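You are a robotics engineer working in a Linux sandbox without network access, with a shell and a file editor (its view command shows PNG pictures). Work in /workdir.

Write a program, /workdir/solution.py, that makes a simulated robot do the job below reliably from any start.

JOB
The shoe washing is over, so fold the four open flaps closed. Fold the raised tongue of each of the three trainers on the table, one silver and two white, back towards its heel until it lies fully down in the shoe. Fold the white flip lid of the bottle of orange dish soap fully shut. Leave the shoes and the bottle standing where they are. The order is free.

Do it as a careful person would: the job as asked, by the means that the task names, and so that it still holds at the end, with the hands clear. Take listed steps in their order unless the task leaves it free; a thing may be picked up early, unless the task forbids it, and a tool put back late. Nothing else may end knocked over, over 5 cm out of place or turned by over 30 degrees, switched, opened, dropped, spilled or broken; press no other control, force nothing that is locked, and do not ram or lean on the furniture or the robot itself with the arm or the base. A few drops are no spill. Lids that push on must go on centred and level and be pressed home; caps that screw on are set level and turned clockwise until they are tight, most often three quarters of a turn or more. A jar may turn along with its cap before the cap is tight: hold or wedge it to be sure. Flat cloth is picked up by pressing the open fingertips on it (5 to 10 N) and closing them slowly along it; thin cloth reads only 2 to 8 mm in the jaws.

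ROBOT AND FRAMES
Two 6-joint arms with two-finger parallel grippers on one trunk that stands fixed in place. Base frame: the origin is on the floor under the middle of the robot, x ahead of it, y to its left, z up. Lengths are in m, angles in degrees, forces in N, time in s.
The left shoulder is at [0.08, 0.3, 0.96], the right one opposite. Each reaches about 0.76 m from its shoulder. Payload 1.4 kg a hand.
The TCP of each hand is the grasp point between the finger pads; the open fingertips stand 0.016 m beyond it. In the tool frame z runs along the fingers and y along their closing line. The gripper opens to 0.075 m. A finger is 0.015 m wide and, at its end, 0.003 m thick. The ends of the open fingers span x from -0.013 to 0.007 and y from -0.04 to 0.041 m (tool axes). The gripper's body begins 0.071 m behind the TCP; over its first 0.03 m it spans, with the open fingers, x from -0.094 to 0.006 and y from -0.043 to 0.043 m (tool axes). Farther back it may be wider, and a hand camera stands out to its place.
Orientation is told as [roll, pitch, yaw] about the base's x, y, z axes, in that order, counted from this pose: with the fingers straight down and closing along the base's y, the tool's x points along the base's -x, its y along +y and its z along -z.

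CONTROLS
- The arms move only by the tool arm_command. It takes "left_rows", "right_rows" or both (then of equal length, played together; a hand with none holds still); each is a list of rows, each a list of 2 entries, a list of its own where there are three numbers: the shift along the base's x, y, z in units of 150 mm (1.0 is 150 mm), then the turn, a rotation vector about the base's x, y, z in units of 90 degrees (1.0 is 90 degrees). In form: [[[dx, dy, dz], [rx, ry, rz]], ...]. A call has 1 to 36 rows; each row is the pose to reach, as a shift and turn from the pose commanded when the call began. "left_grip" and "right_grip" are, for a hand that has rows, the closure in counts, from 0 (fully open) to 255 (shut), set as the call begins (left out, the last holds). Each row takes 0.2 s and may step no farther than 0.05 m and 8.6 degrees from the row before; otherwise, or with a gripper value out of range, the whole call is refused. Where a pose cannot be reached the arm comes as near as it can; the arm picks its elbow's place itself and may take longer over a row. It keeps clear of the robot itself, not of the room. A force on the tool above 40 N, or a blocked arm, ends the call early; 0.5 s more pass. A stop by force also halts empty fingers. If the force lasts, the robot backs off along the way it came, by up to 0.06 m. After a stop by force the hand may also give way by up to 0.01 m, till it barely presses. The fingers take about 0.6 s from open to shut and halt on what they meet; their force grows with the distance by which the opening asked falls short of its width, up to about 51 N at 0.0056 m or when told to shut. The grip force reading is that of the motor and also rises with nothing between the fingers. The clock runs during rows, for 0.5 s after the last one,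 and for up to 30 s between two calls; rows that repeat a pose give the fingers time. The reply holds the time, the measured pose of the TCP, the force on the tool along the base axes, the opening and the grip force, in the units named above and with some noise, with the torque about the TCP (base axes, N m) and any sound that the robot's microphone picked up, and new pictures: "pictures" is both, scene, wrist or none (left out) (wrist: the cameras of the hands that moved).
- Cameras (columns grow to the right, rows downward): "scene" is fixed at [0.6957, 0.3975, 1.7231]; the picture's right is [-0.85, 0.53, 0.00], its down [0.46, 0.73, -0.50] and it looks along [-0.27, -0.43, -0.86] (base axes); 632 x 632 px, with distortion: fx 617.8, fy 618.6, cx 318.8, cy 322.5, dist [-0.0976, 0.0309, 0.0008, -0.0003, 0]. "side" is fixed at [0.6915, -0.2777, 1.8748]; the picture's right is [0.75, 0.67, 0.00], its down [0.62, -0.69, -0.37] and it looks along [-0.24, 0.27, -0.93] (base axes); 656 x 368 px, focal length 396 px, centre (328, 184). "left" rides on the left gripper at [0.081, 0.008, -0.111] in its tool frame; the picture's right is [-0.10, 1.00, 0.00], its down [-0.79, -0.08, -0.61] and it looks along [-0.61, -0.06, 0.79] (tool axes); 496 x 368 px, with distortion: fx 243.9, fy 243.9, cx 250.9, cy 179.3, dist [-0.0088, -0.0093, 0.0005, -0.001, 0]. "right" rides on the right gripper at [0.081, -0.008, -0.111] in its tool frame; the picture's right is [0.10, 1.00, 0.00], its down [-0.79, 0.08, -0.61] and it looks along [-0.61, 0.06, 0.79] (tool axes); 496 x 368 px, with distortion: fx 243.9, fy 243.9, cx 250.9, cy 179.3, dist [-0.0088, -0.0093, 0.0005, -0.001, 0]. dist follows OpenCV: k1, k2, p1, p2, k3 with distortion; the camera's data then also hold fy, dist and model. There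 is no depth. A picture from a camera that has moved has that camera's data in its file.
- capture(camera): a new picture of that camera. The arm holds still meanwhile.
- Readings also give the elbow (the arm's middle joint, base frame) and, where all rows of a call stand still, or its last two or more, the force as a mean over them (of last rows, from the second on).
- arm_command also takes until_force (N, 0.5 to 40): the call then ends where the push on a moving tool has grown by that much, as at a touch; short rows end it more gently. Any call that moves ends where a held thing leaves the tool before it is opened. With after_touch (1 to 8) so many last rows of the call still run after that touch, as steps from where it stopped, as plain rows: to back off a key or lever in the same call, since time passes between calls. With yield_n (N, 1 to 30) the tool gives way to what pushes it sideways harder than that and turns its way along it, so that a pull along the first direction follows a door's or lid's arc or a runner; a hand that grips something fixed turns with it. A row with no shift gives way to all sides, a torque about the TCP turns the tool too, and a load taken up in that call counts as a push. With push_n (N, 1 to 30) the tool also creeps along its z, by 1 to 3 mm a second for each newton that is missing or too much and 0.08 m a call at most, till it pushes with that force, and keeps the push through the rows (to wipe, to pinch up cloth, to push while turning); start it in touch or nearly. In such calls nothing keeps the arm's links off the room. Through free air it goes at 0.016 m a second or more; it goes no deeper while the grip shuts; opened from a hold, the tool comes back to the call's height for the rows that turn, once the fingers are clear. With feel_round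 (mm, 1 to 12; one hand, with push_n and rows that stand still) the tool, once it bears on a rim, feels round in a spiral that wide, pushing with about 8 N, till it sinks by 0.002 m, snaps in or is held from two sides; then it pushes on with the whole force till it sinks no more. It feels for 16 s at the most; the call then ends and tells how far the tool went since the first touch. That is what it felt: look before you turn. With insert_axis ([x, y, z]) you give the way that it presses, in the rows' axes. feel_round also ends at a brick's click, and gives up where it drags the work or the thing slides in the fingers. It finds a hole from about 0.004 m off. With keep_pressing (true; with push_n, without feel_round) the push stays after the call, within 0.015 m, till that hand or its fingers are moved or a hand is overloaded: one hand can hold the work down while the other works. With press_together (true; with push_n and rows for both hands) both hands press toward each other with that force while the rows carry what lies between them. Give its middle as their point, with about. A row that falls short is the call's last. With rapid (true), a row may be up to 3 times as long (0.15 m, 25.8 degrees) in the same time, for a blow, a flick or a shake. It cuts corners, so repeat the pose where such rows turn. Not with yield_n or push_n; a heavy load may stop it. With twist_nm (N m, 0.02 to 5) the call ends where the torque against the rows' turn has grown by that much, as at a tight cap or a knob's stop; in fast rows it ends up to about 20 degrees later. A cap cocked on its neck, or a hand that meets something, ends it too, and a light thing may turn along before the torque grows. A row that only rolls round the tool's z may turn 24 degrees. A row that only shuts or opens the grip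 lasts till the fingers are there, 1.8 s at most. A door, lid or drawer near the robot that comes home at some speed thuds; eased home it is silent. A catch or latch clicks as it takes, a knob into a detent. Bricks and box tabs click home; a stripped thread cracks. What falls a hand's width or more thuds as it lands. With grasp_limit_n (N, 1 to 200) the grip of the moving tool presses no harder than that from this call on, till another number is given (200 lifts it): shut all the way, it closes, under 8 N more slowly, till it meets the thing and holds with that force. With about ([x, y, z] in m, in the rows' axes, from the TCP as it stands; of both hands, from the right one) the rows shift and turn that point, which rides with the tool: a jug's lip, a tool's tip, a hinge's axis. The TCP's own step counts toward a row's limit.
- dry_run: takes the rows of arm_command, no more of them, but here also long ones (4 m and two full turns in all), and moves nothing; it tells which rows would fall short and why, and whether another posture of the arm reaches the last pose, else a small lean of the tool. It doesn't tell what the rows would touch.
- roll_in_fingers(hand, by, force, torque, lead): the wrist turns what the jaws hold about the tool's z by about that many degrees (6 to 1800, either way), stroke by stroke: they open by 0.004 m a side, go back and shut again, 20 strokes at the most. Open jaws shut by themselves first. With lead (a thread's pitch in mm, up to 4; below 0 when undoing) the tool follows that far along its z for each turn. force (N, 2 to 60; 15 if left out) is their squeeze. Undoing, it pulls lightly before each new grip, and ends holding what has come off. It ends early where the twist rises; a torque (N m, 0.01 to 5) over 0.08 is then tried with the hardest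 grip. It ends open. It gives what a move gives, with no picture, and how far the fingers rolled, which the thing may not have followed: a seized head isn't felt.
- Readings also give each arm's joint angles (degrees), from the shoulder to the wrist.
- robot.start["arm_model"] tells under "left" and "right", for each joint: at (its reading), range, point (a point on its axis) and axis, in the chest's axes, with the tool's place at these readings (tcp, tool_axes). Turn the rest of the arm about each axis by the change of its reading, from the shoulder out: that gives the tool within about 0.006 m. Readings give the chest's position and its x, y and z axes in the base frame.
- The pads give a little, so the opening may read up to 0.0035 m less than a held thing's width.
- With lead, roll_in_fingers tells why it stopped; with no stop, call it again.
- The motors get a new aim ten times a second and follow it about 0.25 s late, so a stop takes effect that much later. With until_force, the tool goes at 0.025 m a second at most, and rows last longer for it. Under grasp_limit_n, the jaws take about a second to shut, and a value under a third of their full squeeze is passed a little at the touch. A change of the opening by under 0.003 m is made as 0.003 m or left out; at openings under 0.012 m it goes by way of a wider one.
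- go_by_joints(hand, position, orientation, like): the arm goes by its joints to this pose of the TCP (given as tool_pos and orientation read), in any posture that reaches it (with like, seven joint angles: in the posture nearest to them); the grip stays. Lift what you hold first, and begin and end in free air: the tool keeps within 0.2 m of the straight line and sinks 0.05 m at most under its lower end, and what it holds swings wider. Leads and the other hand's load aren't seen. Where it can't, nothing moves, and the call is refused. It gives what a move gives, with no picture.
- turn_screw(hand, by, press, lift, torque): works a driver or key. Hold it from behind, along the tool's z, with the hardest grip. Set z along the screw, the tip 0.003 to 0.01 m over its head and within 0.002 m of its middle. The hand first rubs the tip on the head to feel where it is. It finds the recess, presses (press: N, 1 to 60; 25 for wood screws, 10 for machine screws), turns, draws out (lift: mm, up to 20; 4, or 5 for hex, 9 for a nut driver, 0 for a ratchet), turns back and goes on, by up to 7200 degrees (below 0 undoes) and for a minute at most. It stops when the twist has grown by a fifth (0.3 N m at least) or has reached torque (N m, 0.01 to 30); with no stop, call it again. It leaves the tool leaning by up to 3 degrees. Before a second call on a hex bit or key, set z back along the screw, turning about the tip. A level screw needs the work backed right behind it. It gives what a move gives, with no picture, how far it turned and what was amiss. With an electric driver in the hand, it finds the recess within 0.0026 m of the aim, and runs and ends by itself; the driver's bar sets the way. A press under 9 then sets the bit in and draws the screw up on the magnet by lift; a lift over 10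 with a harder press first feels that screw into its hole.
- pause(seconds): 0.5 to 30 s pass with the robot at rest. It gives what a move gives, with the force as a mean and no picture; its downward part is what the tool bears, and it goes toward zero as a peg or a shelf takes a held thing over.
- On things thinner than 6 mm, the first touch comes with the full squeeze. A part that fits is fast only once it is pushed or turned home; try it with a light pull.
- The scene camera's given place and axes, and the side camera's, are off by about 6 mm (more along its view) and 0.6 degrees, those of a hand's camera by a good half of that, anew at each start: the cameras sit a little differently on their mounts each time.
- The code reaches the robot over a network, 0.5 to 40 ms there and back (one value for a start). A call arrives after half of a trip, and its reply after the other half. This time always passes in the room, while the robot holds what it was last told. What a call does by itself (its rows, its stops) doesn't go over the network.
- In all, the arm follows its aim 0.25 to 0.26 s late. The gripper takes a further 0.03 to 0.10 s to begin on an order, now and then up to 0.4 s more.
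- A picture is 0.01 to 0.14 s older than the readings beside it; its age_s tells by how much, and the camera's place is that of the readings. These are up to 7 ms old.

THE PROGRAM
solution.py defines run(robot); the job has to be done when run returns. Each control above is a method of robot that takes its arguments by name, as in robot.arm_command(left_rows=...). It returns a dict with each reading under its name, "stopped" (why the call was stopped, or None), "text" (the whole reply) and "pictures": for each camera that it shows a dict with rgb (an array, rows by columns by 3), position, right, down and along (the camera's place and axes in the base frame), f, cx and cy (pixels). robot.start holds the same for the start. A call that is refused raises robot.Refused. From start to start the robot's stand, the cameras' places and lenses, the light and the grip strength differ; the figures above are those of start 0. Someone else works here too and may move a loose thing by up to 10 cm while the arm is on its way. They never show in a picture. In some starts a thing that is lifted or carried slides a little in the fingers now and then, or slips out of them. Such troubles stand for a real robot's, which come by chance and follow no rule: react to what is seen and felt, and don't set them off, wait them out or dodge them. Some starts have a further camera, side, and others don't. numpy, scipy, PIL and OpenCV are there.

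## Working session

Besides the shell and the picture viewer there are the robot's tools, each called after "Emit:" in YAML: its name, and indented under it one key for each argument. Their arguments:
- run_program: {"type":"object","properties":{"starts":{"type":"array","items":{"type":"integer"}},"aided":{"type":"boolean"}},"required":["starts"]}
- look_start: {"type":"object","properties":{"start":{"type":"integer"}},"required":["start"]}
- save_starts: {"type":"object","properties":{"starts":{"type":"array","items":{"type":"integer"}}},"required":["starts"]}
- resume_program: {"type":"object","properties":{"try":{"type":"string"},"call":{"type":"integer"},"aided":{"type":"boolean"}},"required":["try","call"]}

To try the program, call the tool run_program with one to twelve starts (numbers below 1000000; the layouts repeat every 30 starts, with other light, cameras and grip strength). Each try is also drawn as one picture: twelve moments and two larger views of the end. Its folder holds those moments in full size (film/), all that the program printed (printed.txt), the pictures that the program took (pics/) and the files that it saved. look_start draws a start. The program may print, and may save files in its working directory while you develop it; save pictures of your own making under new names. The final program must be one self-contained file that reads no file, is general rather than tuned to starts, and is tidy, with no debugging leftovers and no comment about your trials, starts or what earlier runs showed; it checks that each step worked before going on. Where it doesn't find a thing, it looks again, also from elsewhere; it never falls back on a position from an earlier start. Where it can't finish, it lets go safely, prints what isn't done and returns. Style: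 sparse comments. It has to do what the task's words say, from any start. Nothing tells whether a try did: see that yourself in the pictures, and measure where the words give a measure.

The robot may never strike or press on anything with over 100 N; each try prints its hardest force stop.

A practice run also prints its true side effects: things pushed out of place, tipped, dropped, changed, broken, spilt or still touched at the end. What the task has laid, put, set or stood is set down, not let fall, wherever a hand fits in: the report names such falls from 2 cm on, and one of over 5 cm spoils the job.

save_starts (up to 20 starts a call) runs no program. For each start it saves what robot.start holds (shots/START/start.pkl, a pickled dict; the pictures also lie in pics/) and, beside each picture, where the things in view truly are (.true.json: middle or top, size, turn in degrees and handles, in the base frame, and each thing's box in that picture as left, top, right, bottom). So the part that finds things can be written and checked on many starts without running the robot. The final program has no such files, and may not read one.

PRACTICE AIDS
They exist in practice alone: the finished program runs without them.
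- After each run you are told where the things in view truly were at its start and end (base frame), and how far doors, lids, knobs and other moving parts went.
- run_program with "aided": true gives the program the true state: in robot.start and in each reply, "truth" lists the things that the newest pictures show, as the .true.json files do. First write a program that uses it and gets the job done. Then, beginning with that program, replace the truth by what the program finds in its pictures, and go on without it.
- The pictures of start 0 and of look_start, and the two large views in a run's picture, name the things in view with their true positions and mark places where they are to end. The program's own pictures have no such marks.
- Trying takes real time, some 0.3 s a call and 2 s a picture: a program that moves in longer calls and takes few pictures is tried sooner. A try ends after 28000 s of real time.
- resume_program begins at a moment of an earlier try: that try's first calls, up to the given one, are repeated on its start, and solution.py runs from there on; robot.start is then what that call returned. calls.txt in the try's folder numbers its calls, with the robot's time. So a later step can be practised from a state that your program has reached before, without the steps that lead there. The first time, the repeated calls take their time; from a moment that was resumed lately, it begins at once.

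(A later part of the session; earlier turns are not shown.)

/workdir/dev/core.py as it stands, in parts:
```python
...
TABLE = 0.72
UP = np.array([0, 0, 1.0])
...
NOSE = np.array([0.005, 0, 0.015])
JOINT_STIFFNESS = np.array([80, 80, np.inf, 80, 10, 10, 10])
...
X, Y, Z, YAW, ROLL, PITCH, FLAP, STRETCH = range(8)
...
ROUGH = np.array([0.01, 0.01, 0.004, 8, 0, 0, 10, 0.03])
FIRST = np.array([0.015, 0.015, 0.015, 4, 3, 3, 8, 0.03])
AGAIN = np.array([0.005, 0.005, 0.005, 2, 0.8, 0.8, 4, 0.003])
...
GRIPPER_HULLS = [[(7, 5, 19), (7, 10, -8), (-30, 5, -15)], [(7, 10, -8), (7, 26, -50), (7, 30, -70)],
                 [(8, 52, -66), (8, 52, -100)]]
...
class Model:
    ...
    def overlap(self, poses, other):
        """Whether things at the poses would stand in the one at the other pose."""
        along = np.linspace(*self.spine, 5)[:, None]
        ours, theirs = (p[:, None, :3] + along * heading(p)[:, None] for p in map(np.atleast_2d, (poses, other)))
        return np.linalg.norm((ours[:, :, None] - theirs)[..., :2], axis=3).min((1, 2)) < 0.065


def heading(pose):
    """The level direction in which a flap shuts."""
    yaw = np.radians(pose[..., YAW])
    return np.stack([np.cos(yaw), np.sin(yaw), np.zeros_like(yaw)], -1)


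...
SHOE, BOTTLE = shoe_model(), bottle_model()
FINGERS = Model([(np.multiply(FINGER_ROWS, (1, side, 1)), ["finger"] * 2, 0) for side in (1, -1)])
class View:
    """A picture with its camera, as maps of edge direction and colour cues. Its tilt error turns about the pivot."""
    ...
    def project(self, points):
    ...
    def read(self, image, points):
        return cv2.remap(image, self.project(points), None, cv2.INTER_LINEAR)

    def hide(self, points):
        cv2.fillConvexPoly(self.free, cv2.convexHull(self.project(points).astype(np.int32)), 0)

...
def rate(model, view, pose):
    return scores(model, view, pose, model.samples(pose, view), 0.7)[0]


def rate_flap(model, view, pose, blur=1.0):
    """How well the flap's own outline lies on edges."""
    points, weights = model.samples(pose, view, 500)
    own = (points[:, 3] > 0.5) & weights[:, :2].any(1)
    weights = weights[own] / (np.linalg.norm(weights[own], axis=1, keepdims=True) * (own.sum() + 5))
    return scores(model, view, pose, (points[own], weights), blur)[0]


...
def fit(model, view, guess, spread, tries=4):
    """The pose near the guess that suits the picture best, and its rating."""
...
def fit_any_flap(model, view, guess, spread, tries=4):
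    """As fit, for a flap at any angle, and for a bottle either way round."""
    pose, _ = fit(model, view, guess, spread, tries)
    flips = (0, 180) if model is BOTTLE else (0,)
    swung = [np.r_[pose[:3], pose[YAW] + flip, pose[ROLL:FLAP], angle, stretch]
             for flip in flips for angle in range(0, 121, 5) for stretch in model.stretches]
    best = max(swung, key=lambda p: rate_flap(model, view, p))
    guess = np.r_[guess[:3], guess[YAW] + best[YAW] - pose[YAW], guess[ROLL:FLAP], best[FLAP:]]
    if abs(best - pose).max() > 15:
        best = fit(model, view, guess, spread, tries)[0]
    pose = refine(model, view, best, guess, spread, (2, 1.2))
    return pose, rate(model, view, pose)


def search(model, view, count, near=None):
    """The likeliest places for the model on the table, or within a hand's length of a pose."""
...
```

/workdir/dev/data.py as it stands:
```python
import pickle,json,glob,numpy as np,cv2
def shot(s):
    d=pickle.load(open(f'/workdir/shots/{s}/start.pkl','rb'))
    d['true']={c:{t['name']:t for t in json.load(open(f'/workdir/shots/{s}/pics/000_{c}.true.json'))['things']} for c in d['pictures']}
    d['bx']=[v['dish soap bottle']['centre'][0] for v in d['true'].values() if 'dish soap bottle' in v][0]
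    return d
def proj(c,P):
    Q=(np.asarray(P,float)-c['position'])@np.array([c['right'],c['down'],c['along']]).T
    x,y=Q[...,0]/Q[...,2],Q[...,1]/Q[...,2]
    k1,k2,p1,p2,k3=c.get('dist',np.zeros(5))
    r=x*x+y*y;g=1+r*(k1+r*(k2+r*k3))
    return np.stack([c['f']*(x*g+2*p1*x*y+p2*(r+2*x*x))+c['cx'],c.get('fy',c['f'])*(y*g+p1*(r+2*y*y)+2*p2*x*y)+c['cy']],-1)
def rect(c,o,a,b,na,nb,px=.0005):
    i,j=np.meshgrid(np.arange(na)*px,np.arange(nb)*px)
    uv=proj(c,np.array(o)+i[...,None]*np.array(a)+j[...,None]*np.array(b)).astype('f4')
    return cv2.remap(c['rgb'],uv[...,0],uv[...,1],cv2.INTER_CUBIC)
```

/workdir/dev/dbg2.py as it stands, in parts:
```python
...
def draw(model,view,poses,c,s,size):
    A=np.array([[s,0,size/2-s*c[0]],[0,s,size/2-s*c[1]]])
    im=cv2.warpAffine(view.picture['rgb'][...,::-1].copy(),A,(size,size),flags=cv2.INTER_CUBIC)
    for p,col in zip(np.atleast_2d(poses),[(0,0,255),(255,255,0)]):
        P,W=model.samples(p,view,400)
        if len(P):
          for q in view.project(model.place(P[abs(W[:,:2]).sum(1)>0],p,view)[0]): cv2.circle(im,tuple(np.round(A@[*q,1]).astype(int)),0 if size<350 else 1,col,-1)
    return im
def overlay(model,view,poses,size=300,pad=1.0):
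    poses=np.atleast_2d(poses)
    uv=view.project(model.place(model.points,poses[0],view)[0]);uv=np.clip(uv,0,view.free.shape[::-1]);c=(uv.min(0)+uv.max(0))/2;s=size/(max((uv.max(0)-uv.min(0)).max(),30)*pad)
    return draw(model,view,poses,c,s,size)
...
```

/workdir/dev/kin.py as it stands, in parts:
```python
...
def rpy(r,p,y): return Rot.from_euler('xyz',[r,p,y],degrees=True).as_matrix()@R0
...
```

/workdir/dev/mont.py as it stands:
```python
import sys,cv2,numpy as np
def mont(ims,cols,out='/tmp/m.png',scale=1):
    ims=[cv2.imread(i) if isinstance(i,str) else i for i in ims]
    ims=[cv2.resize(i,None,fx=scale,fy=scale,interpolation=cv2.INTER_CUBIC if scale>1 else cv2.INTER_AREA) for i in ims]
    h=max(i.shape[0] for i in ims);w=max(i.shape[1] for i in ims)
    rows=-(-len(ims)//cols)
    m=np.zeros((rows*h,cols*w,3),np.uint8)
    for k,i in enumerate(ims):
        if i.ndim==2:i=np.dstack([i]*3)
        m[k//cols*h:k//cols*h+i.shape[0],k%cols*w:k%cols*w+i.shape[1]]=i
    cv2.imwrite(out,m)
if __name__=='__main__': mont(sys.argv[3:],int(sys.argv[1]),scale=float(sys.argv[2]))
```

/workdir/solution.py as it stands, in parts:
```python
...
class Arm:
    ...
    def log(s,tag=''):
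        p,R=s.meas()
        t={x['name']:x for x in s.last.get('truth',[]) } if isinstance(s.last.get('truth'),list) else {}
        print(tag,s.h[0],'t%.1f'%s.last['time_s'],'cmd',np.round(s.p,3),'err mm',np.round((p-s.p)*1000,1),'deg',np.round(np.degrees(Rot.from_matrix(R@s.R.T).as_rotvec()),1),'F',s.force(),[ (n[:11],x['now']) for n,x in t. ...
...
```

```bash
cd /workdir/dev; python3 - <<'E'
s=open('core.py').read()
s=s.replace("best = max(swung, key=lambda p: rate_flap(model, view, p))","best = max(swung, key=lambda p: rate(model, view, p) + rate_flap(model, view, p))")
s+='''

class Setback(Exception):
    """A step didn't work, so the thing has to be found and tried anew."""


def leaning(lean, yaw=0.0):
    """The tool's turn with the fingers leaning forward from straight down by so many degrees."""
    return Rotation.from_euler("yz", [180 - lean, yaw], degrees=True)


class Arm:
    """One arm, steered by the tip of its shut fingers. A tool pose is the TCP's place and the tool's turn."""

    def __init__(self, robot, hand):
        self.robot, self.hand = robot, hand
        self.side = 1 if hand == "left" else -1
        self.reply = robot.start
        self.aim = self.reading()
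        self.clicked = False
        self.mount = self.measure_mount(robot.start["pictures"][hand])

    def reading(self):
        turn = Rotation.from_euler("xyz", self.reply[f"{self.hand}_orientation"], degrees=True)
        return np.array(self.reply[f"{self.hand}_tool_pos"]), turn * leaning(0)

    def nose(self):
        place, turn = self.reading()
        return place + turn.apply(NOSE)

    def aimed_nose(self):
        return self.aim[0] + self.aim[1].apply(NOSE)

    def measure_mount(self, picture):
        """How far the camera sits from its given place, in tool axes, judged by the open fingers."""
        place, turn = self.reading()
        axes = turn.inv().as_matrix()
        in_tool = {name: axes @ picture[name] for name in ("right", "down", "along")}
        view = View({**picture, **in_tool, "position": axes @ (picture["position"] - place)})
        pose, value = fit(FINGERS, view, np.eye(8)[STRETCH], np.r_[[0.004] * 3, np.zeros(5)])
        return -pose[:3] if value > 0.15 else np.zeros(3)

    def view(self):
        picture = self.robot.capture(camera=self.hand)["pictures"][self.hand]
        place, turn = self.reading()
        view = View(picture, self.nose(), turn.apply(self.mount))
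        for half in GRIPPER_HULLS:
            view.hide(place + turn.apply(np.vstack([half, np.multiply(half, (1, -1, 1))]) / 1000))
        return view

    def rows(self, poses):
        rows = [[((place - self.aim[0]) / 0.15).tolist(), ((turn * self.aim[1].inv()).as_rotvec(degrees=True) / 90).tolist()]
                for place, turn in poses]
        return {f"{self.hand}_rows": rows}

    def reaches(self, points, turn):
        reply = self.robot.dry_run(**self.rows([(point - turn.apply(NOSE), turn) for point in points]))
        return "fall short" not in reply["text"]

    def follow(self, poses, step):
        path = [self.aim]
        for place, turn in poses:
            start, facing = path[-1]
            swing = (turn * facing.inv()).as_rotvec(degrees=True)
            count = max(1, int(np.ceil(max(np.linalg.norm(place - start) / step, np.linalg.norm(swing) / 7))))
            path += [(start + (place - start) * k, Rotation.from_rotvec(swing * k, degrees=True) * facing)
                     for k in np.arange(1, count + 1) / count]
        for first in range(1, len(path), 36):
            batch = path[first:first + 36]
            self.reply = self.robot.arm_command(**self.rows(batch), **{f"{self.hand}_grip": 255})
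            self.clicked |= "click" in str(self.reply.get("heard"))
            self.aim = batch[-1]
            if self.reply["stopped"] or np.linalg.norm(self.aimed_nose() - self.nose()) > 0.05:
                self.aim = self.reading()
                raise Setback(f"the {self.hand} arm didn't get through")

    def move(self, points, turn=None, step=0.03):
        turn = self.aim[1] if turn is None else turn
        self.follow([(point - turn.apply(NOSE), turn) for point in points], step)

    def steer(self, points, step=0.01):
        """As move, allowing for how far the arm trails its aim."""
        trail = self.aimed_nose() - self.nose()
        self.move([point + trail for point in points], step=step)

    def settle(self, point, within=0.0015):
        for _ in range(5):
            if np.linalg.norm(point - self.nose()) < within:
                break
            self.steer([point])

    def lower(self, point, floor):
        """Feels straight down over a point till the fingertip bears on something."""
        while self.nose()[Z] - self.aimed_nose()[Z] < 0.016:
            if self.nose()[Z] < floor:
                raise Setback("nothing was felt under the fingertip")
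            self.move([self.aimed_nose() + np.r_[0.7 * (point - self.nose())[:2], -0.005]], step=0.004)

    def kinematics(self, angles):
        """The tool pose in the chest's axes at these joint angles, and each joint's axis and a point on it."""
        model = self.robot.start["arm_model"][self.hand]
        turn, shift, axes, points = Rotation.identity(), np.zeros(3), [], []
        for axis, point, at, angle in zip(model["axis"], model["point"], model["at"], angles):
            axes.append(turn.apply(axis))
            points.append(turn.apply(point) + shift)
            turn = turn * Rotation.from_rotvec(np.multiply(axis, angle - at), degrees=True)
            shift = points[-1] - turn.apply(point)
        return turn.apply(model["tcp"]) + shift, turn, np.array(axes), np.array(points)

    def press(self, force):
        """Pushes straight down and eases off again. The aim leads each soft joint by its share of the load."""
        place, turn = self.reading()
        angles = np.array(self.reply[f"{self.hand}_joint angles"])
        tcp, rest, axes, points = self.kinematics(angles)
        give = np.degrees(np.cross(axes, tcp + self.nose() - place - points) @ -UP / JOINT_STIFFNESS)
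        ramp = [*np.linspace(0, force, int(force / 2) + 2)[1:], *[force] * 4, *np.linspace(force, 0, int(force / 4) + 2)[1:]]
        loaded = [self.kinematics(angles + give * load) for load in ramp]
        self.follow([(place + led - tcp, bent * rest.inv() * turn) for led, bent, _, _ in loaded], 0.05)

    def withdraw(self):
        """Lifts the hand, draws it back and parks it beside the table's near edge."""
        lifted = self.nose() + 0.04 * UP
        lifted[Z] = max(lifted[Z], TABLE + 0.26)
        self.move([lifted], step=0.02)
        self.move([np.r_[min(lifted[X], 0.3), lifted[Y], max(lifted[Z], TABLE + 0.3)]], leaning(36))
        self.move([np.array([0.3, 0.48 * self.side, TABLE + 0.31])])


class Job:
    def __init__(self, robot):
        self.robot = robot
        self.arms = [Arm(robot, "left"), Arm(robot, "right")]

    def fixed_views(self):
        names = [name for name in ("scene", "side") if name in self.robot.start["pictures"]]
        return [View(self.robot.capture(camera=name)["pictures"][name]) for name in names]

    def viewpoints(self, near):
        """The fixed cameras' views, then the hands' from above the table's near edge."""
        yield self.fixed_views(), ROUGH
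        across = [0.2, -0.2, 0.4, -0.4, 0.05] if near is None else [near[Y] + 0.08, near[Y] - 0.08]
        for y in across:
            arm = self.arms[int(y < 0)]
            arm.move([np.array([0.27, y, TABLE + 0.32])], leaning(15))
            view = arm.view()
            arm.withdraw()
            yield [view], FIRST

    def spot(self, model, views, spread, count, near, others):
        found = [fit_any_flap(model, view, guess, spread, 2) for view in views
                 for guess in search(model, view, count + 1, near)]
        return [(pose, value) for pose, value in found
                if value > 0.5 and not any(model.overlap(pose, other)[0] for other in others)]

    def find(self, model, count=1, near=None, others=()):
        """The poses of up to so many things, looking from further places while some are missing."""
        sightings, poses = [], []
        for views, spread in self.viewpoints(near):
            sightings += self.spot(model, views, spread, count, near, others)
            poses = []
            for pose, _ in sorted(sightings, key=lambda sighting: -sighting[1]):
                if not any(model.overlap(pose, kept)[0] for kept in poses):
                    poses.append(np.r_[pose[:ROLL], 0, 0, pose[FLAP:]])
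            if len(poses) >= count:
                break
        return poses[:count]

    def approach(self, arm, model, pose, others, offset, turn):
        """Brings the hand to its first look, and follows the thing if it was moved meanwhile."""
        for _ in range(3):
            point = pose[:3] + offset
            above = np.r_[point[:2], max(point[Z], TABLE + 0.26)]
            arm.move([np.r_[min(point[X], 0.3), point[Y], TABLE + 0.31], above, point], turn)
            seen = self.spot(model, self.fixed_views(), ROUGH, 1, pose, others)
            if not seen:
                break
            last, pose = pose, max(seen, key=lambda sighting: sighting[1])[0]
            if np.linalg.norm((pose - last)[:2]) < 0.035:
                break
        return pose

    def sight(self, arm, model, guess, spread, fitter=fit, least=0.2):
        pose, value = fitter(model, arm.view(), guess, spread, 6)
        if value < least:
            raise Setback("the hand's camera didn't show it where expected")
        return pose

    def posture(self, arm, points, leans, yaw):
        for lean in leans:
            if arm.reaches(points, leaning(lean, yaw)):
                return leaning(lean, yaw)
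        raise Setback("it is out of reach")

    def fold_tongue(self, arm, pose, others):
        def at(along, up):
            return pose[:3] + along * heading(pose) + up * UP

        turn = self.posture(arm, [at(-0.14, 0.08), at(0.09, 0.04)], (50, 60, 70, 78), np.clip(pose[YAW], -30, 30))
        pose = self.approach(arm, SHOE, pose, others, at(-0.16, 0.08) - pose[:3], turn)
        pose = self.sight(arm, SHOE, pose, FIRST, fit_any_flap)
        lookout = arm.nose()
        arc = [at(0.085 * np.cos(a), 0.085 * np.sin(a)) for a in np.radians([125, 105, 85, 70])]
        arm.steer([at(-0.11, 0.07), *arc, at(0.064, 0.07)])
        arm.lower(at(0.066, 0), pose[Z] + 0.015)
        arm.press(8)
        arm.move([arm.nose() + 0.04 * UP, at(-0.02, 0.13)], step=0.015)
        arm.move([at(-0.13, 0.12), lookout])
        pose[FLAP] = 0
        pose = self.sight(arm, SHOE, pose, AGAIN * [1.5, 1.5, 1.5, 1, 1, 1, 1, 1], fit_any_flap)
        if pose[FLAP] > 8:
            raise Setback("the tongue still stands up")

    def shut_lid(self, arm, pose, others):
        def at(along, up, back=0.0):
            return pose[:3] + along * heading(pose) + (-back, 0, up)

        turn = self.posture(arm, [at(0, 0.08, 0.15), at(0, 0.035, -0.015)], (36, 43, 50, 58, 66), 0)
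        pose = self.approach(arm, BOTTLE, pose, others, (-0.15, 0.04 * arm.side, 0.08), turn)
        pose = self.sight(arm, BOTTLE, np.r_[pose[:FLAP], 80, 1], FIRST * [1, 1, 1, 2, 1, 1, 1, 0], fit_any_flap, 0.35)
        close = AGAIN * [1, 1, 1, 1, 1, 1, 1, 0]
        arm.clicked = False
        if pose[FLAP] > 12:
            for point in (-0.05, 0.045, 0.05), (-0.054, 0.026, 0):
                arm.steer([at(*point)], 0.02)
                pose = self.sight(arm, BOTTLE, pose, close)
            arm.settle(at(-0.054, 0.024))
            arm.steer([at(-0.009, 0.024), at(0.001, 0.02)], 0.004)
            arm.lower(at(0.001, 0), pose[Z] - 0.003)
            pose[FLAP] = 6
            arm.move([arm.nose() + 0.025 * UP], step=0.01)
        else:
            arm.steer([at(0.012, 0.045, 0.05)], 0.02)
            pose = self.sight(arm, BOTTLE, pose, close)
        arm.settle(at(0.012, 0.03), 0.003)
        pose = self.sight(arm, BOTTLE, pose, close)
        if pose[FLAP] > 15:
            raise Setback("the lid didn't fold over")
        arm.settle(at(0.011, 0.018))
        arm.lower(at(0.011, 0), pose[Z] - 0.003)
        for force in range(12, 37, 4):
            if arm.clicked:
                break
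            arm.press(force)
        arm.move([arm.nose() + 0.025 * UP], step=0.01)
        arm.steer([at(0, 0.055, 0.05)], 0.02)
        pose = self.sight(arm, BOTTLE, pose, close)
        if pose[FLAP] > (5 if arm.clicked else 2):
            raise Setback("the lid hasn't snapped home")

    def close(self, model, pose, others):
        """Shuts one flap, with a few tries. Gives the thing's last pose and what is still amiss, if anything."""
        amiss = None
        for _ in range(4):
            seen = self.find(model, near=pose, others=others) or self.find(model, others=others)
            if not seen:
                return pose, "it can't be found any more"
            pose = seen[0]
            arm = self.arms[int(pose[Y] < 0)]
            try:
                (self.fold_tongue if model is SHOE else self.shut_lid)(arm, pose, others)
                amiss = None
            except Setback as setback:
                amiss = str(setback)
            self.park(arm)
            if amiss is None:
                break
        return pose, amiss

    def park(self, arm):
        for _ in range(3):
            try:
                return arm.withdraw()
            except Setback:
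                continue

    def do(self):
        for arm in self.arms:
            self.park(arm)
        left_over = []
        for model, name, count in (SHOE, "trainer's tongue", 3), (BOTTLE, "bottle's lid", 1):
            poses = self.find(model, count)
            left_over += [f"a {name}: not found"] * (count - len(poses))
            for k in range(len(poses)):
                poses[k], amiss = self.close(model, poses[k], poses[:k] + poses[k + 1:])
                if amiss:
                    left_over.append(f"the {name} at y = {poses[k][Y]:.2f}: {amiss}")
        return left_over


def run(robot):
    left_over = Job(robot).do()
    print("Not done: " + "; ".join(left_over) if left_over else "All four flaps are shut.")
'''
open('core.py','w').write(s)
E
cat > hook.py <<'E'

# ---- development hook
import pickle,time,traceback
_LOG=[];_T={};_TXT=[];_run=run
def _say(*a): _TXT.append(' '.join(str(x) for x in a))
def _f(p): return '[%s]'%' '.join(['%.0f'%(x*1000) for x in p[:3]]+['%.1f'%x for x in p[3:7]]+['%.2f'%x for x in p[7:]])
class _R:
    def __init__(s,r):
        s.r=r;s.start=dict(r.start);s.Refused=r.Refused;s.t=0
        s.start['pictures']={k:v for k,v in r.start['pictures'].items() if k not in _DROP}
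        s.note(r.start)
    def note(s,rep):
        for x in rep.get('truth') or []:
            o=_T.get(x['name'])
            if o and 'size' in x and np.linalg.norm(np.subtract(x['centre'],o['centre']))>.004: _say('MOVED',x['name'],o['centre'],x['centre'],o['yaw'],x['yaw'])
            _T[x['name']]=x
        s.t=rep.get('time_s',s.t)
        if rep.get('stopped') or 'short' in rep.get('text','') or rep.get('heard'): _say('  REPLY',rep.get('stopped'),rep.get('heard'),[l[:200] for l in rep['text'].split('\n') if 'short' in l])
        return rep
    def __getattr__(s,n): return lambda **k:s.note(getattr(s.r,n)(**k))
_DROP=()
def _wrap(cls,name,after):
    f=getattr(cls,name)
    def g(s,*a,**k):
        try: r=f(s,*a,**k)
        except Setback as e:
            if name in('fold_tongue','shut_lid'): _say('SETBACK',name,e)
            raise
        after(s,r,*a,**k);return r
    setattr(cls,name,g)
def _near(pose,model):
    c=[t for n,t in _T.items() if 'pivot' in t and ('lid' in n)==(model is BOTTLE)]
    return min(c,key=lambda t:np.linalg.norm(t['pivot']-pose[:3])) if c else None
def _sight(s,arm,model,guess,spread,fitter=fit,least=0.2):
    v=arm.view();t0=time.process_time();pose,value=fitter(model,v,guess,spread,6);t=_near(pose,model)
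    _LOG.append(dict(kind='sight',model='S' if model is SHOE else 'B',pic=v.picture,pivot=v.pivot,shift=v.position-v.picture['position'],free=v.free.astype('u1'),guess=guess.copy(),spread=spread,pose=pose.copy(),value=value,fitter=fitter.__name__,truth=t))
    _say('sight',len(_LOG)-1,arm.hand[0],_f(pose),'d',_f(pose-guess),'v%.2f'%value,'true',t and t['now'],'t%.0f'%s.robot.t)
    if value<least: raise Setback("the hand's camera didn't show it where expected")
    return pose
if hasattr(Job,'sight'): Job.sight=_sight
def _spot(s,r,model,views,spread,count,near,others):
    _LOG.append(dict(kind='spot',model='S' if model is SHOE else 'B',pics=[v.picture for v in views],near=near,found=r,truth=dict(_T)))
    _say('spot',len(_LOG)-1,*['%s %.2f'%(_f(p),v) for p,v in sorted(r,key=lambda x:-x[1])[:2*count]])
_wrap(Job,'spot',_spot)
_mm=lambda v:np.round(np.array(v)*1000,1).tolist()
_wrap(Arm,'lower',lambda s,r,point,floor:_say('  lower: nose-point',_mm((s.nose()-point)),'lag',_mm(s.nose()-s.aimed_nose())))
_wrap(Arm,'settle',lambda s,r,point,within=0:_say('  settle: err',_mm((s.nose()-point)),'lag',_mm(s.nose()-s.aimed_nose())))
_wrap(Arm,'press',lambda s,r,f:_say('  press',f,_mm(s.nose()),s.clicked))
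_wrap(Arm,'measure_mount',lambda s,r,p:_say('mount',_mm(r)))
_wrap(Job,'posture',lambda s,r,*a:_say('posture',np.round(r.apply(UP),2)))
_wrap(Job,'fold_tongue',lambda *a:0);_wrap(Job,'shut_lid',lambda *a:0)
def run(robot):
    r=_R(robot)
    try: _run(r)
    except Exception: print(traceback.format_exc()[-900:])
    open('log.txt','w').write('\n'.join(_TXT)+'\n');pickle.dump(_LOG,open('log.pkl','wb'))
    print('t%.0f cpu%.0f'%(r.t,time.process_time()),[l for l in _TXT if l.startswith(('SETBACK','MOVED'))],[l.split()[1] for l in _TXT if l.startswith('  press') and l.endswith('True')])
E
cat core.py hook.py > ../solution.py; python3 -c "
from dbg2 import *
from kin import rpy
print(np.allclose(leaning(36,20).as_matrix(),rpy(0,-36,20)))"
```

```text
True
```

Emit:
run_program:
  starts: [1]
  aided: true

```text
start 1: the program ran to its end; ended at 298 s after 170 calls; force stops 0; side effects: none; picture: runs/011_start1/film.png
truly, at the start (base frame, m): silver trainer tongue middle [0.422, -0.3, 0.831], turned to 100.1 degrees (shut 0.0, open 150.0); white left trainer tongue middle [0.454, -0.1, 0.832], turned to 70.0 degrees (shut 0.0, open 150.0); white right trainer tongue middle [0.454, 0.1, 0.832], turned to 70.0 degrees (shut 0.0, open 150.0); dish soap flip lid middle [0.5, 0.302, 0.987], turned to 88.0 degrees (shut 0.0, open 150.0); silver trainer middle [0.522, -0.301, 0.775], turned -180.0 degrees; dish soap bottle middle [0.5, 0.28, 0.843], turned 90.0 degrees; white left trainer middle [0.522, -0.099, 0.774], turned 180.0 degrees; white right trainer middle [0.522, 0.099, 0.774], turned -180.0 degrees; green brush pot middle [0.65, 0.418, 0.763], turned 90.0 degrees; red brush pot middle [0.632, 0.518, 0.763], turned 90.0 degrees
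truly, at the end (base frame, m): silver trainer tongue middle [0.525, -0.301, 0.81], turned to -0.0 degrees (shut 0.0, open 150.0); white left trainer tongue middle [0.512, -0.1, 0.805], turned to -0.0 degrees (shut 0.0, open 150.0); white right trainer tongue middle [0.514, 0.1, 0.805], turned to -0.0 degrees (shut 0.0, open 150.0); dish soap flip lid middle [0.5, 0.28, 0.973], turned to -0.0 degrees (shut 0.0, open 150.0); dish soap bottle middle [0.5, 0.28, 0.843], turned 90.0 degrees; silver trainer middle [0.525, -0.302, 0.775], turned -180.0 degrees
truly, parts that move: silver trainer tongue turns from 0 (shut) to 150 (open) degrees: 100.1 at the start, -0 to 100.1 on the way, -0 at the end; white left trainer tongue turns from 0 (shut) to 150 (open) degrees: 70 at the start, -0 to 70 on the way, -0 at the end; white right trainer tongue turns from 0 (shut) to 150 (open) degrees: 70 at the start, -0 to 70 on the way, -0 at the end; dish soap flip lid turns from 0 (shut) to 150 (open) degrees: 88 at the start, -0 to 88 on the way, -0 at the end
All four flaps are shut.
t298 cpu94 ['SETBACK fold_tongue the tongue still stands up', "SETBACK fold_tongue the right arm didn't get through", 'SETBACK fold_tongue the tongue still stands up'] ['20']
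```

```bash
cd /workdir/runs/011_start1; cat log.txt | cut -c1-230
```

```text
mount [-0.1, -0.4, 2.6]
mount [0.7, 1.8, 2.2]
spot 0 [473 -294 778 -0.1 0.0 0.0 100.7 1.20] 1.17 [467 103 779 2.7 0.0 0.0 69.4 1.00] 1.14 [455 -105 775 -0.7 0.0 0.0 59.2 1.20] 1.10 [471 -91 777 -0.9 0.0 0.0 71.3 1.20] 1.10 [457 -306 778 0.3 0.0 0.0 96.5 1.19] 1.07 [456 92 776
spot 1 [473 -295 778 0.0 0.0 0.0 100.8 1.20] 1.16 [457 -307 778 0.4 0.0 0.0 100.5 1.19] 1.07
posture [ 0.77  0.   -0.64]
spot 2 [473 -294 778 -0.0 0.0 0.0 100.8 1.20] 1.16 [457 -307 778 0.5 0.0 0.0 99.2 1.19] 1.07
sight 3 r [468 -306 774 -1.1 -0.1 1.2 100.0 1.21] d [-5 -12 -4 -1.1 -0.1 1.2 -0.8 0.01] v0.80 true 100.1 t27
  REPLY None thud []
  lower: nose-point [2.9, -0.4, 49.3] lag [5.3, -0.5, 16.9]
  press 8 [536.1, -307.3, 822.4] False
sight 4 r [467 -307 775 0.2 0.1 1.0 10.1 1.00] d [-1 -0 2 1.3 0.3 -0.2 10.1 -0.21] v0.80 true -0.0 t51
SETBACK fold_tongue the tongue still stands up
spot 5 [457 -307 778 1.2 0.0 0.0 0.3 1.20] 0.98 [473 -294 777 0.4 0.0 0.0 4.7 1.21] 0.81
posture [ 0.77  0.02 -0.64]
  REPLY None None ["right hand out of reach, approached as far as the arm can: row 10 (row 10: the arm would meet the robot's body; short by 0.013 m and 0.0 degrees)"]
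SETBACK fold_tongue the right arm didn't get through
spot 6 [457 -307 777 1.1 0.0 0.0 0.3 1.20] 0.98 [473 -295 777 0.9 0.0 0.0 4.3 1.21] 0.81
posture [ 0.77  0.02 -0.64]
spot 7 [457 -307 777 1.2 0.0 0.0 0.3 1.20] 0.98 [473 -295 777 0.9 0.0 0.0 4.2 1.21] 0.81
sight 8 r [463 -311 776 1.3 1.3 0.8 -0.1 1.20] d [6 -4 -2 0.1 1.3 0.8 -0.4 -0.00] v0.77 true -0.0 t75
  lower: nose-point [4.8, -0.3, 41.3] lag [11.6, -3.1, 20.8]
  press 8 [534.2, -311.6, 817.8] False
  REPLY None None ["right hand out of reach, approached as far as the arm can: row 6 (row 6: the arm would meet the robot's body; short by 0.004 m and 0.0 degrees)"]
sight 9 r [468 -312 774 1.5 1.5 0.8 8.9 1.00] d [5 -1 -1 0.2 0.2 -0.0 8.9 -0.20] v0.78 true -0.0 t102
SETBACK fold_tongue the tongue still stands up
spot 10 [460 -308 778 1.0 0.0 0.0 0.3 1.20] 0.97 [475 -296 777 1.0 0.0 0.0 3.9 1.21] 0.82
posture [ 0.77  0.01 -0.64]
spot 11 [460 -308 777 1.0 0.0 0.0 0.3 1.20] 0.97 [475 -296 777 0.9 0.0 0.0 3.8 1.21] 0.82
sight 12 r [462 -313 776 2.7 1.4 0.3 -1.2 1.20] d [3 -5 -1 1.7 1.4 0.3 -1.5 -0.00] v0.75 true -0.0 t115
  lower: nose-point [2.6, -0.3, 37.9] lag [12.8, -2.0, 20.0]
  press 8 [532.0, -310.8, 815.0] False
sight 13 r [463 -313 776 3.3 1.6 0.2 5.7 1.00] d [1 0 -0 0.6 0.2 -0.1 5.7 -0.20] v0.77 true -0.0 t142
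spot 14 [468 103 779 2.7 0.0 0.0 69.4 1.00] 1.14 [456 92 775 1.8 0.0 0.0 58.1 1.20] 1.06
posture [ 0.77  0.04 -0.64]
spot 15 [473 105 776 2.3 0.0 0.0 71.0 1.20] 1.13 [455 92 775 1.7 0.0 0.0 58.1 1.20] 1.07
sight 16 l [478 109 766 3.4 3.1 3.6 71.3 1.00] d [5 4 -11 1.1 3.1 3.6 0.3 -0.20] v0.33 true 70.0 t157
  lower: nose-point [4.3, -1.5, 57.4] lag [3.4, -2.5, 16.2]
  press 8 [547.0, 110.6, 822.9] False
sight 17 l [478 105 766 2.4 3.9 3.6 4.3 1.00] d [0 -4 1 -1.0 0.8 -0.0 4.3 -0.00] v0.38 true -0.0 t180
spot 18 [467 -90 779 -1.2 0.0 0.0 69.9 1.00] 1.11 [455 -105 774 -0.6 0.0 0.0 59.1 1.20] 1.11
posture [ 0.77 -0.02 -0.64]
spot 19 [455 -105 775 -0.7 0.0 0.0 59.1 1.20] 1.11 [468 -91 778 -0.9 0.0 0.0 70.6 1.00] 1.09
sight 20 r [471 -106 785 -3.9 1.4 1.2 69.3 0.98] d [16 -1 9 -3.2 1.4 1.2 10.2 -0.22] v0.65 true 70.0 t196
  lower: nose-point [1.8, -0.1, 47.5] lag [8.5, -0.6, 20.5]
  press 8 [538.5, -111.2, 832.7] False
sight 21 r [470 -104 786 -3.9 1.1 1.4 4.2 1.00] d [-0 2 1 0.0 -0.3 0.2 4.2 0.02] v0.54 true -0.0 t223
spot 22 [493 275 966 -86.8 0.0 0.0 89.7 1.00] 1.02 [508 288 968 79.0 0.0 0.0 -6.2 0.99] 0.79
spot 23 [494 274 968 -84.1 0.0 0.0 89.5 1.00] 1.01 [509 288 967 266.7 0.0 0.0 -4.7 0.99] 0.82
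posture [ 0.59  0.   -0.81]
spot 24 [494 274 968 -84.1 0.0 0.0 89.4 1.00] 1.01 [509 288 966 85.5 0.0 0.0 -7.5 0.99] 0.84
sight 25 l [493 272 958 -90.7 1.3 4.0 95.0 1.00] d [-2 -2 -10 -6.7 1.3 4.0 15.0 0.00] v0.78 true 88.0 t248
sight 26 l [495 278 959 -90.2 1.5 3.9 89.7 1.00] d [2 6 1 0.5 0.1 -0.1 -5.3 0.00] v0.63 true 88.0 t258
sight 27 l [496 280 958 -89.6 1.3 3.9 88.3 1.00] d [2 3 -1 0.6 -0.2 -0.1 -1.4 0.00] v0.38 true 88.0 t260
  settle: err [-0.1, 0.9, 0.1] lag [-4.8, -1.4, -1.0]
  lower: nose-point [5.6, 0.0, 9.6] lag [15.4, 0.3, 18.6]
  settle: err [1.2, 0.5, -0.4] lag [0.1, 0.3, 0.3]
sight 28 l [497 281 959 -90.1 1.5 4.3 5.2 1.00] d [1 1 1 -0.4 0.2 0.4 -0.8 0.00] v0.42 true 6.1 t272
  settle: err [-0.4, 0.4, -1.2] lag [-1.0, -0.2, -2.3]
  lower: nose-point [3.8, -0.6, 10.1] lag [11.2, -1.2, 16.0]
  press 12 [501.7, 270.0, 970.4] False
  press 16 [502.5, 269.1, 970.1] False
  REPLY None click []
  press 20 [500.3, 268.9, 967.2] True
sight 29 l [496 281 957 -90.4 1.6 4.4 4.5 1.00] d [-1 -0 -2 -0.3 0.0 0.1 -0.8 0.00] v0.28 true -0.0 t293
```

View /workdir/runs/011_start1/film.png

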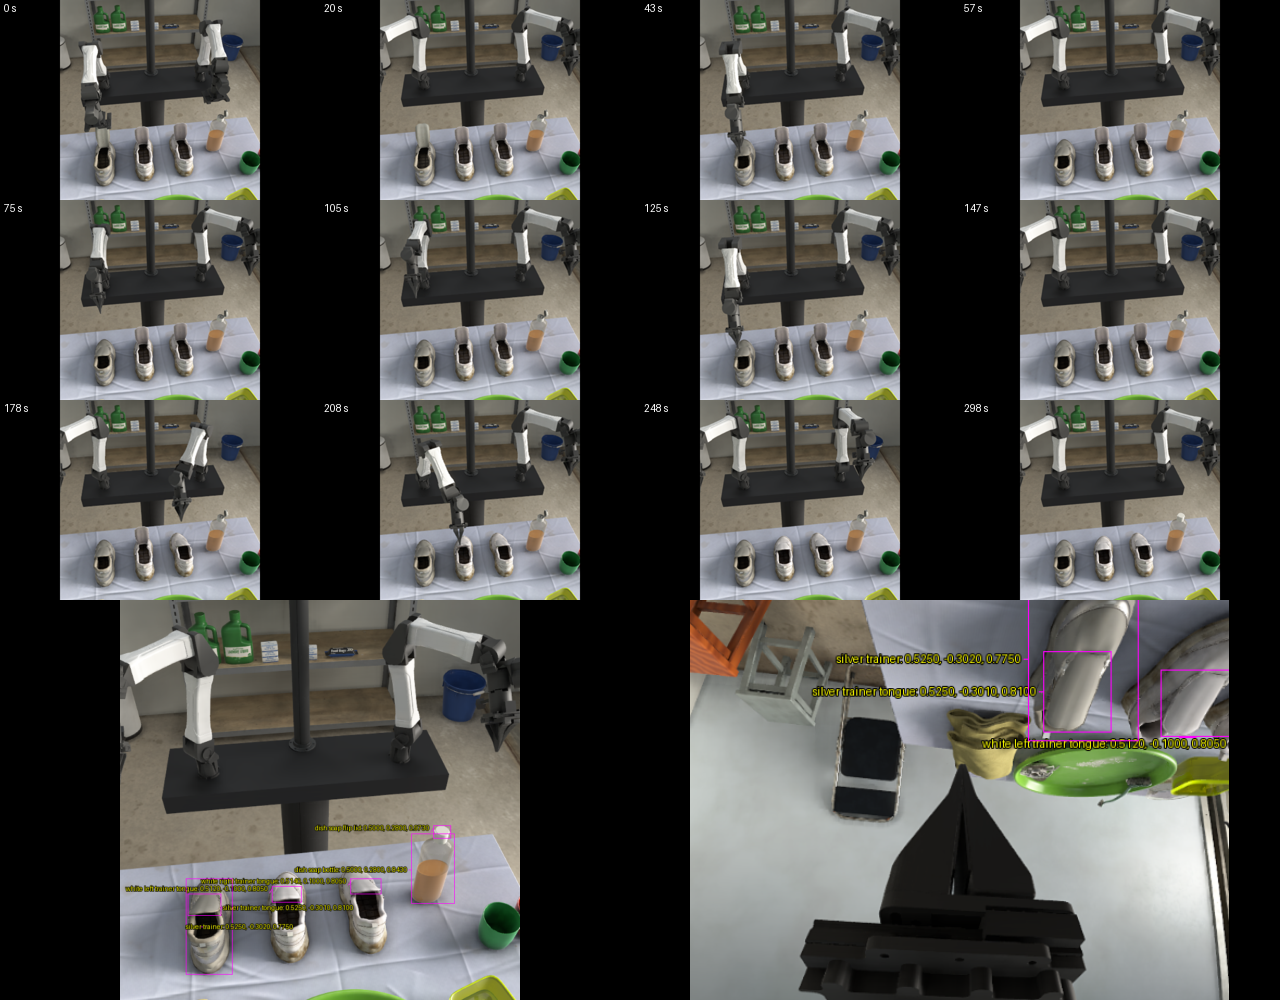

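```bash
cd /workdir/dev; cat core.py > ../solution.py; cat >> ../solution.py <<'E'
def run(robot):
    a=Arm(robot,'right');a.withdraw()
    for lean,yaw in((50,0),(40,0),(30,0),(50,25),(50,-25)):
        o='lean %d yaw %d:'%(lean,yaw)
        for y in(-.3,-.2,-.1):
            for z in(.85,.9,.96):
                lo,hi=.1,.42
                for _ in range(5):
                    m=(lo+hi)/2
                    if a.reaches([np.array([.4,y,1.0]),np.array([.42,y,z]),np.array([m,y,z])],leaning(lean,yaw)): hi=m
                    else: lo=m
                o+=' %.2f'%hi
            o+=' |'
        print(o)
    print(robot.dry_run(**a.rows([(np.array([.4,-.3,1.]),leaning(50))]))['text'])
    print(robot.dry_run(**a.rows([(np.array([.4,-.3,1.]),leaning(50)),(np.array([.2,-.3,.85]),leaning(50)),(np.array([.4,-.3,.85]),leaning(50))]))['text'])
E
python3 - <<'E'
from dbg2 import *
L=pickle.load(open('/workdir/runs/011_start1/log.pkl','rb'))
def vw(l):
    v=View(l['pic'],l['pivot'],l['shift']);v.free=l['free'].astype('f4');return v
out=[]
for k in(16,17,20,21,25,26,27,28,29):
    l=L[k];v=vw(l);M=SHOE if l['model']=='S' else BOTTLE
    if M is SHOE: out.append(overlay(M,v,l['pose'],360))
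    else:
        c=v.project(M.place(np.array([[0,0,.24,0]]),l['pose'],v)[0])[0];out.append(draw(M,v,l['pose'],c,2.2,360))
im=L[29]['pic']['rgb'][...,::-1].copy();im[L[29]['free']==0,2]=200;out.append(im[8:,70:430])
mont(out,5)
E
```

```text
(no output)
```

Emit:
run_program:
  starts: [1]
  aided: true

```text
start 1: the program ran to its end; ended at 6 s after 230 calls; force stops 0; side effects: none; picture: runs/012_start1/film.png
truly, at the start (base frame, m): silver trainer tongue middle [0.422, -0.3, 0.831], turned to 100.1 degrees (shut 0.0, open 150.0); white left trainer tongue middle [0.454, -0.1, 0.832], turned to 70.0 degrees (shut 0.0, open 150.0); white right trainer tongue middle [0.454, 0.1, 0.832], turned to 70.0 degrees (shut 0.0, open 150.0); dish soap flip lid middle [0.5, 0.302, 0.987], turned to 88.0 degrees (shut 0.0, open 150.0); silver trainer middle [0.522, -0.301, 0.775], turned -180.0 degrees; dish soap bottle middle [0.5, 0.28, 0.843], turned 90.0 degrees; white left trainer middle [0.522, -0.099, 0.774], turned 180.0 degrees; white right trainer middle [0.522, 0.099, 0.774], turned -180.0 degrees; green brush pot middle [0.65, 0.418, 0.763], turned 90.0 degrees; red brush pot middle [0.632, 0.518, 0.763], turned 90.0 degrees
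truly, at the end (base frame, m): silver trainer tongue middle [0.422, -0.3, 0.831], turned to 100.1 degrees (shut 0.0, open 150.0); white left trainer tongue middle [0.454, -0.1, 0.832], turned to 70.0 degrees (shut 0.0, open 150.0); white right trainer tongue middle [0.454, 0.1, 0.832], turned to 70.0 degrees (shut 0.0, open 150.0); dish soap flip lid middle [0.5, 0.302, 0.987], turned to 88.0 degrees (shut 0.0, open 150.0); dish soap bottle middle [0.5, 0.28, 0.843], turned 90.0 degrees; white right trainer middle [0.522, 0.099, 0.774], turned -180.0 degrees; green brush pot middle [0.65, 0.418, 0.763], turned 90.0 degrees; red brush pot middle [0.632, 0.518, 0.763], turned 90.0 degrees; silver trainer middle [0.522, -0.301, 0.775], turned -180.0 degrees
truly, parts that move: silver trainer tongue turns from 0 (shut) to 150 (open) degrees: 100.1 at the start, 100.1 to 100.1 on the way, 100.1 at the end; white left trainer tongue turns from 0 (shut) to 150 (open) degrees: 70 at the start, 70 to 70 on the way, 70 at the end; white right trainer tongue turns from 0 (shut) to 150 (open) degrees: 70 at the start, 70 to 70 on the way, 70 at the end; dish soap flip lid turns from 0 (shut) to 150 (open) degrees: 88 at the start, 88 to 88 on the way, 88 at the end
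lean 50 yaw 0: 0.27 0.29 0.30 | 0.27 0.15 0.16 | 0.18 0.14 0.13 |
lean 40 yaw 0: 0.27 0.29 0.27 | 0.23 0.14 0.14 | 0.18 0.11 0.11 |
lean 30 yaw 0: 0.27 0.28 0.23 | 0.17 0.12 0.11 | 0.17 0.11 0.11 |
lean 50 yaw 25: 0.26 0.22 0.19 | 0.26 0.27 0.28 | 0.18 0.11 0.11 |
lean 50 yaw -25: 0.27 0.25 0.26 | 0.18 0.17 0.19 | 0.19 0.19 0.19 |
every row is in reach
right hand would fall short: row 2, 3 (row 2: the arm would meet the robot's body; short by 0.106 m and 0.0 degrees; another posture of the arm reaches the last pose)
```

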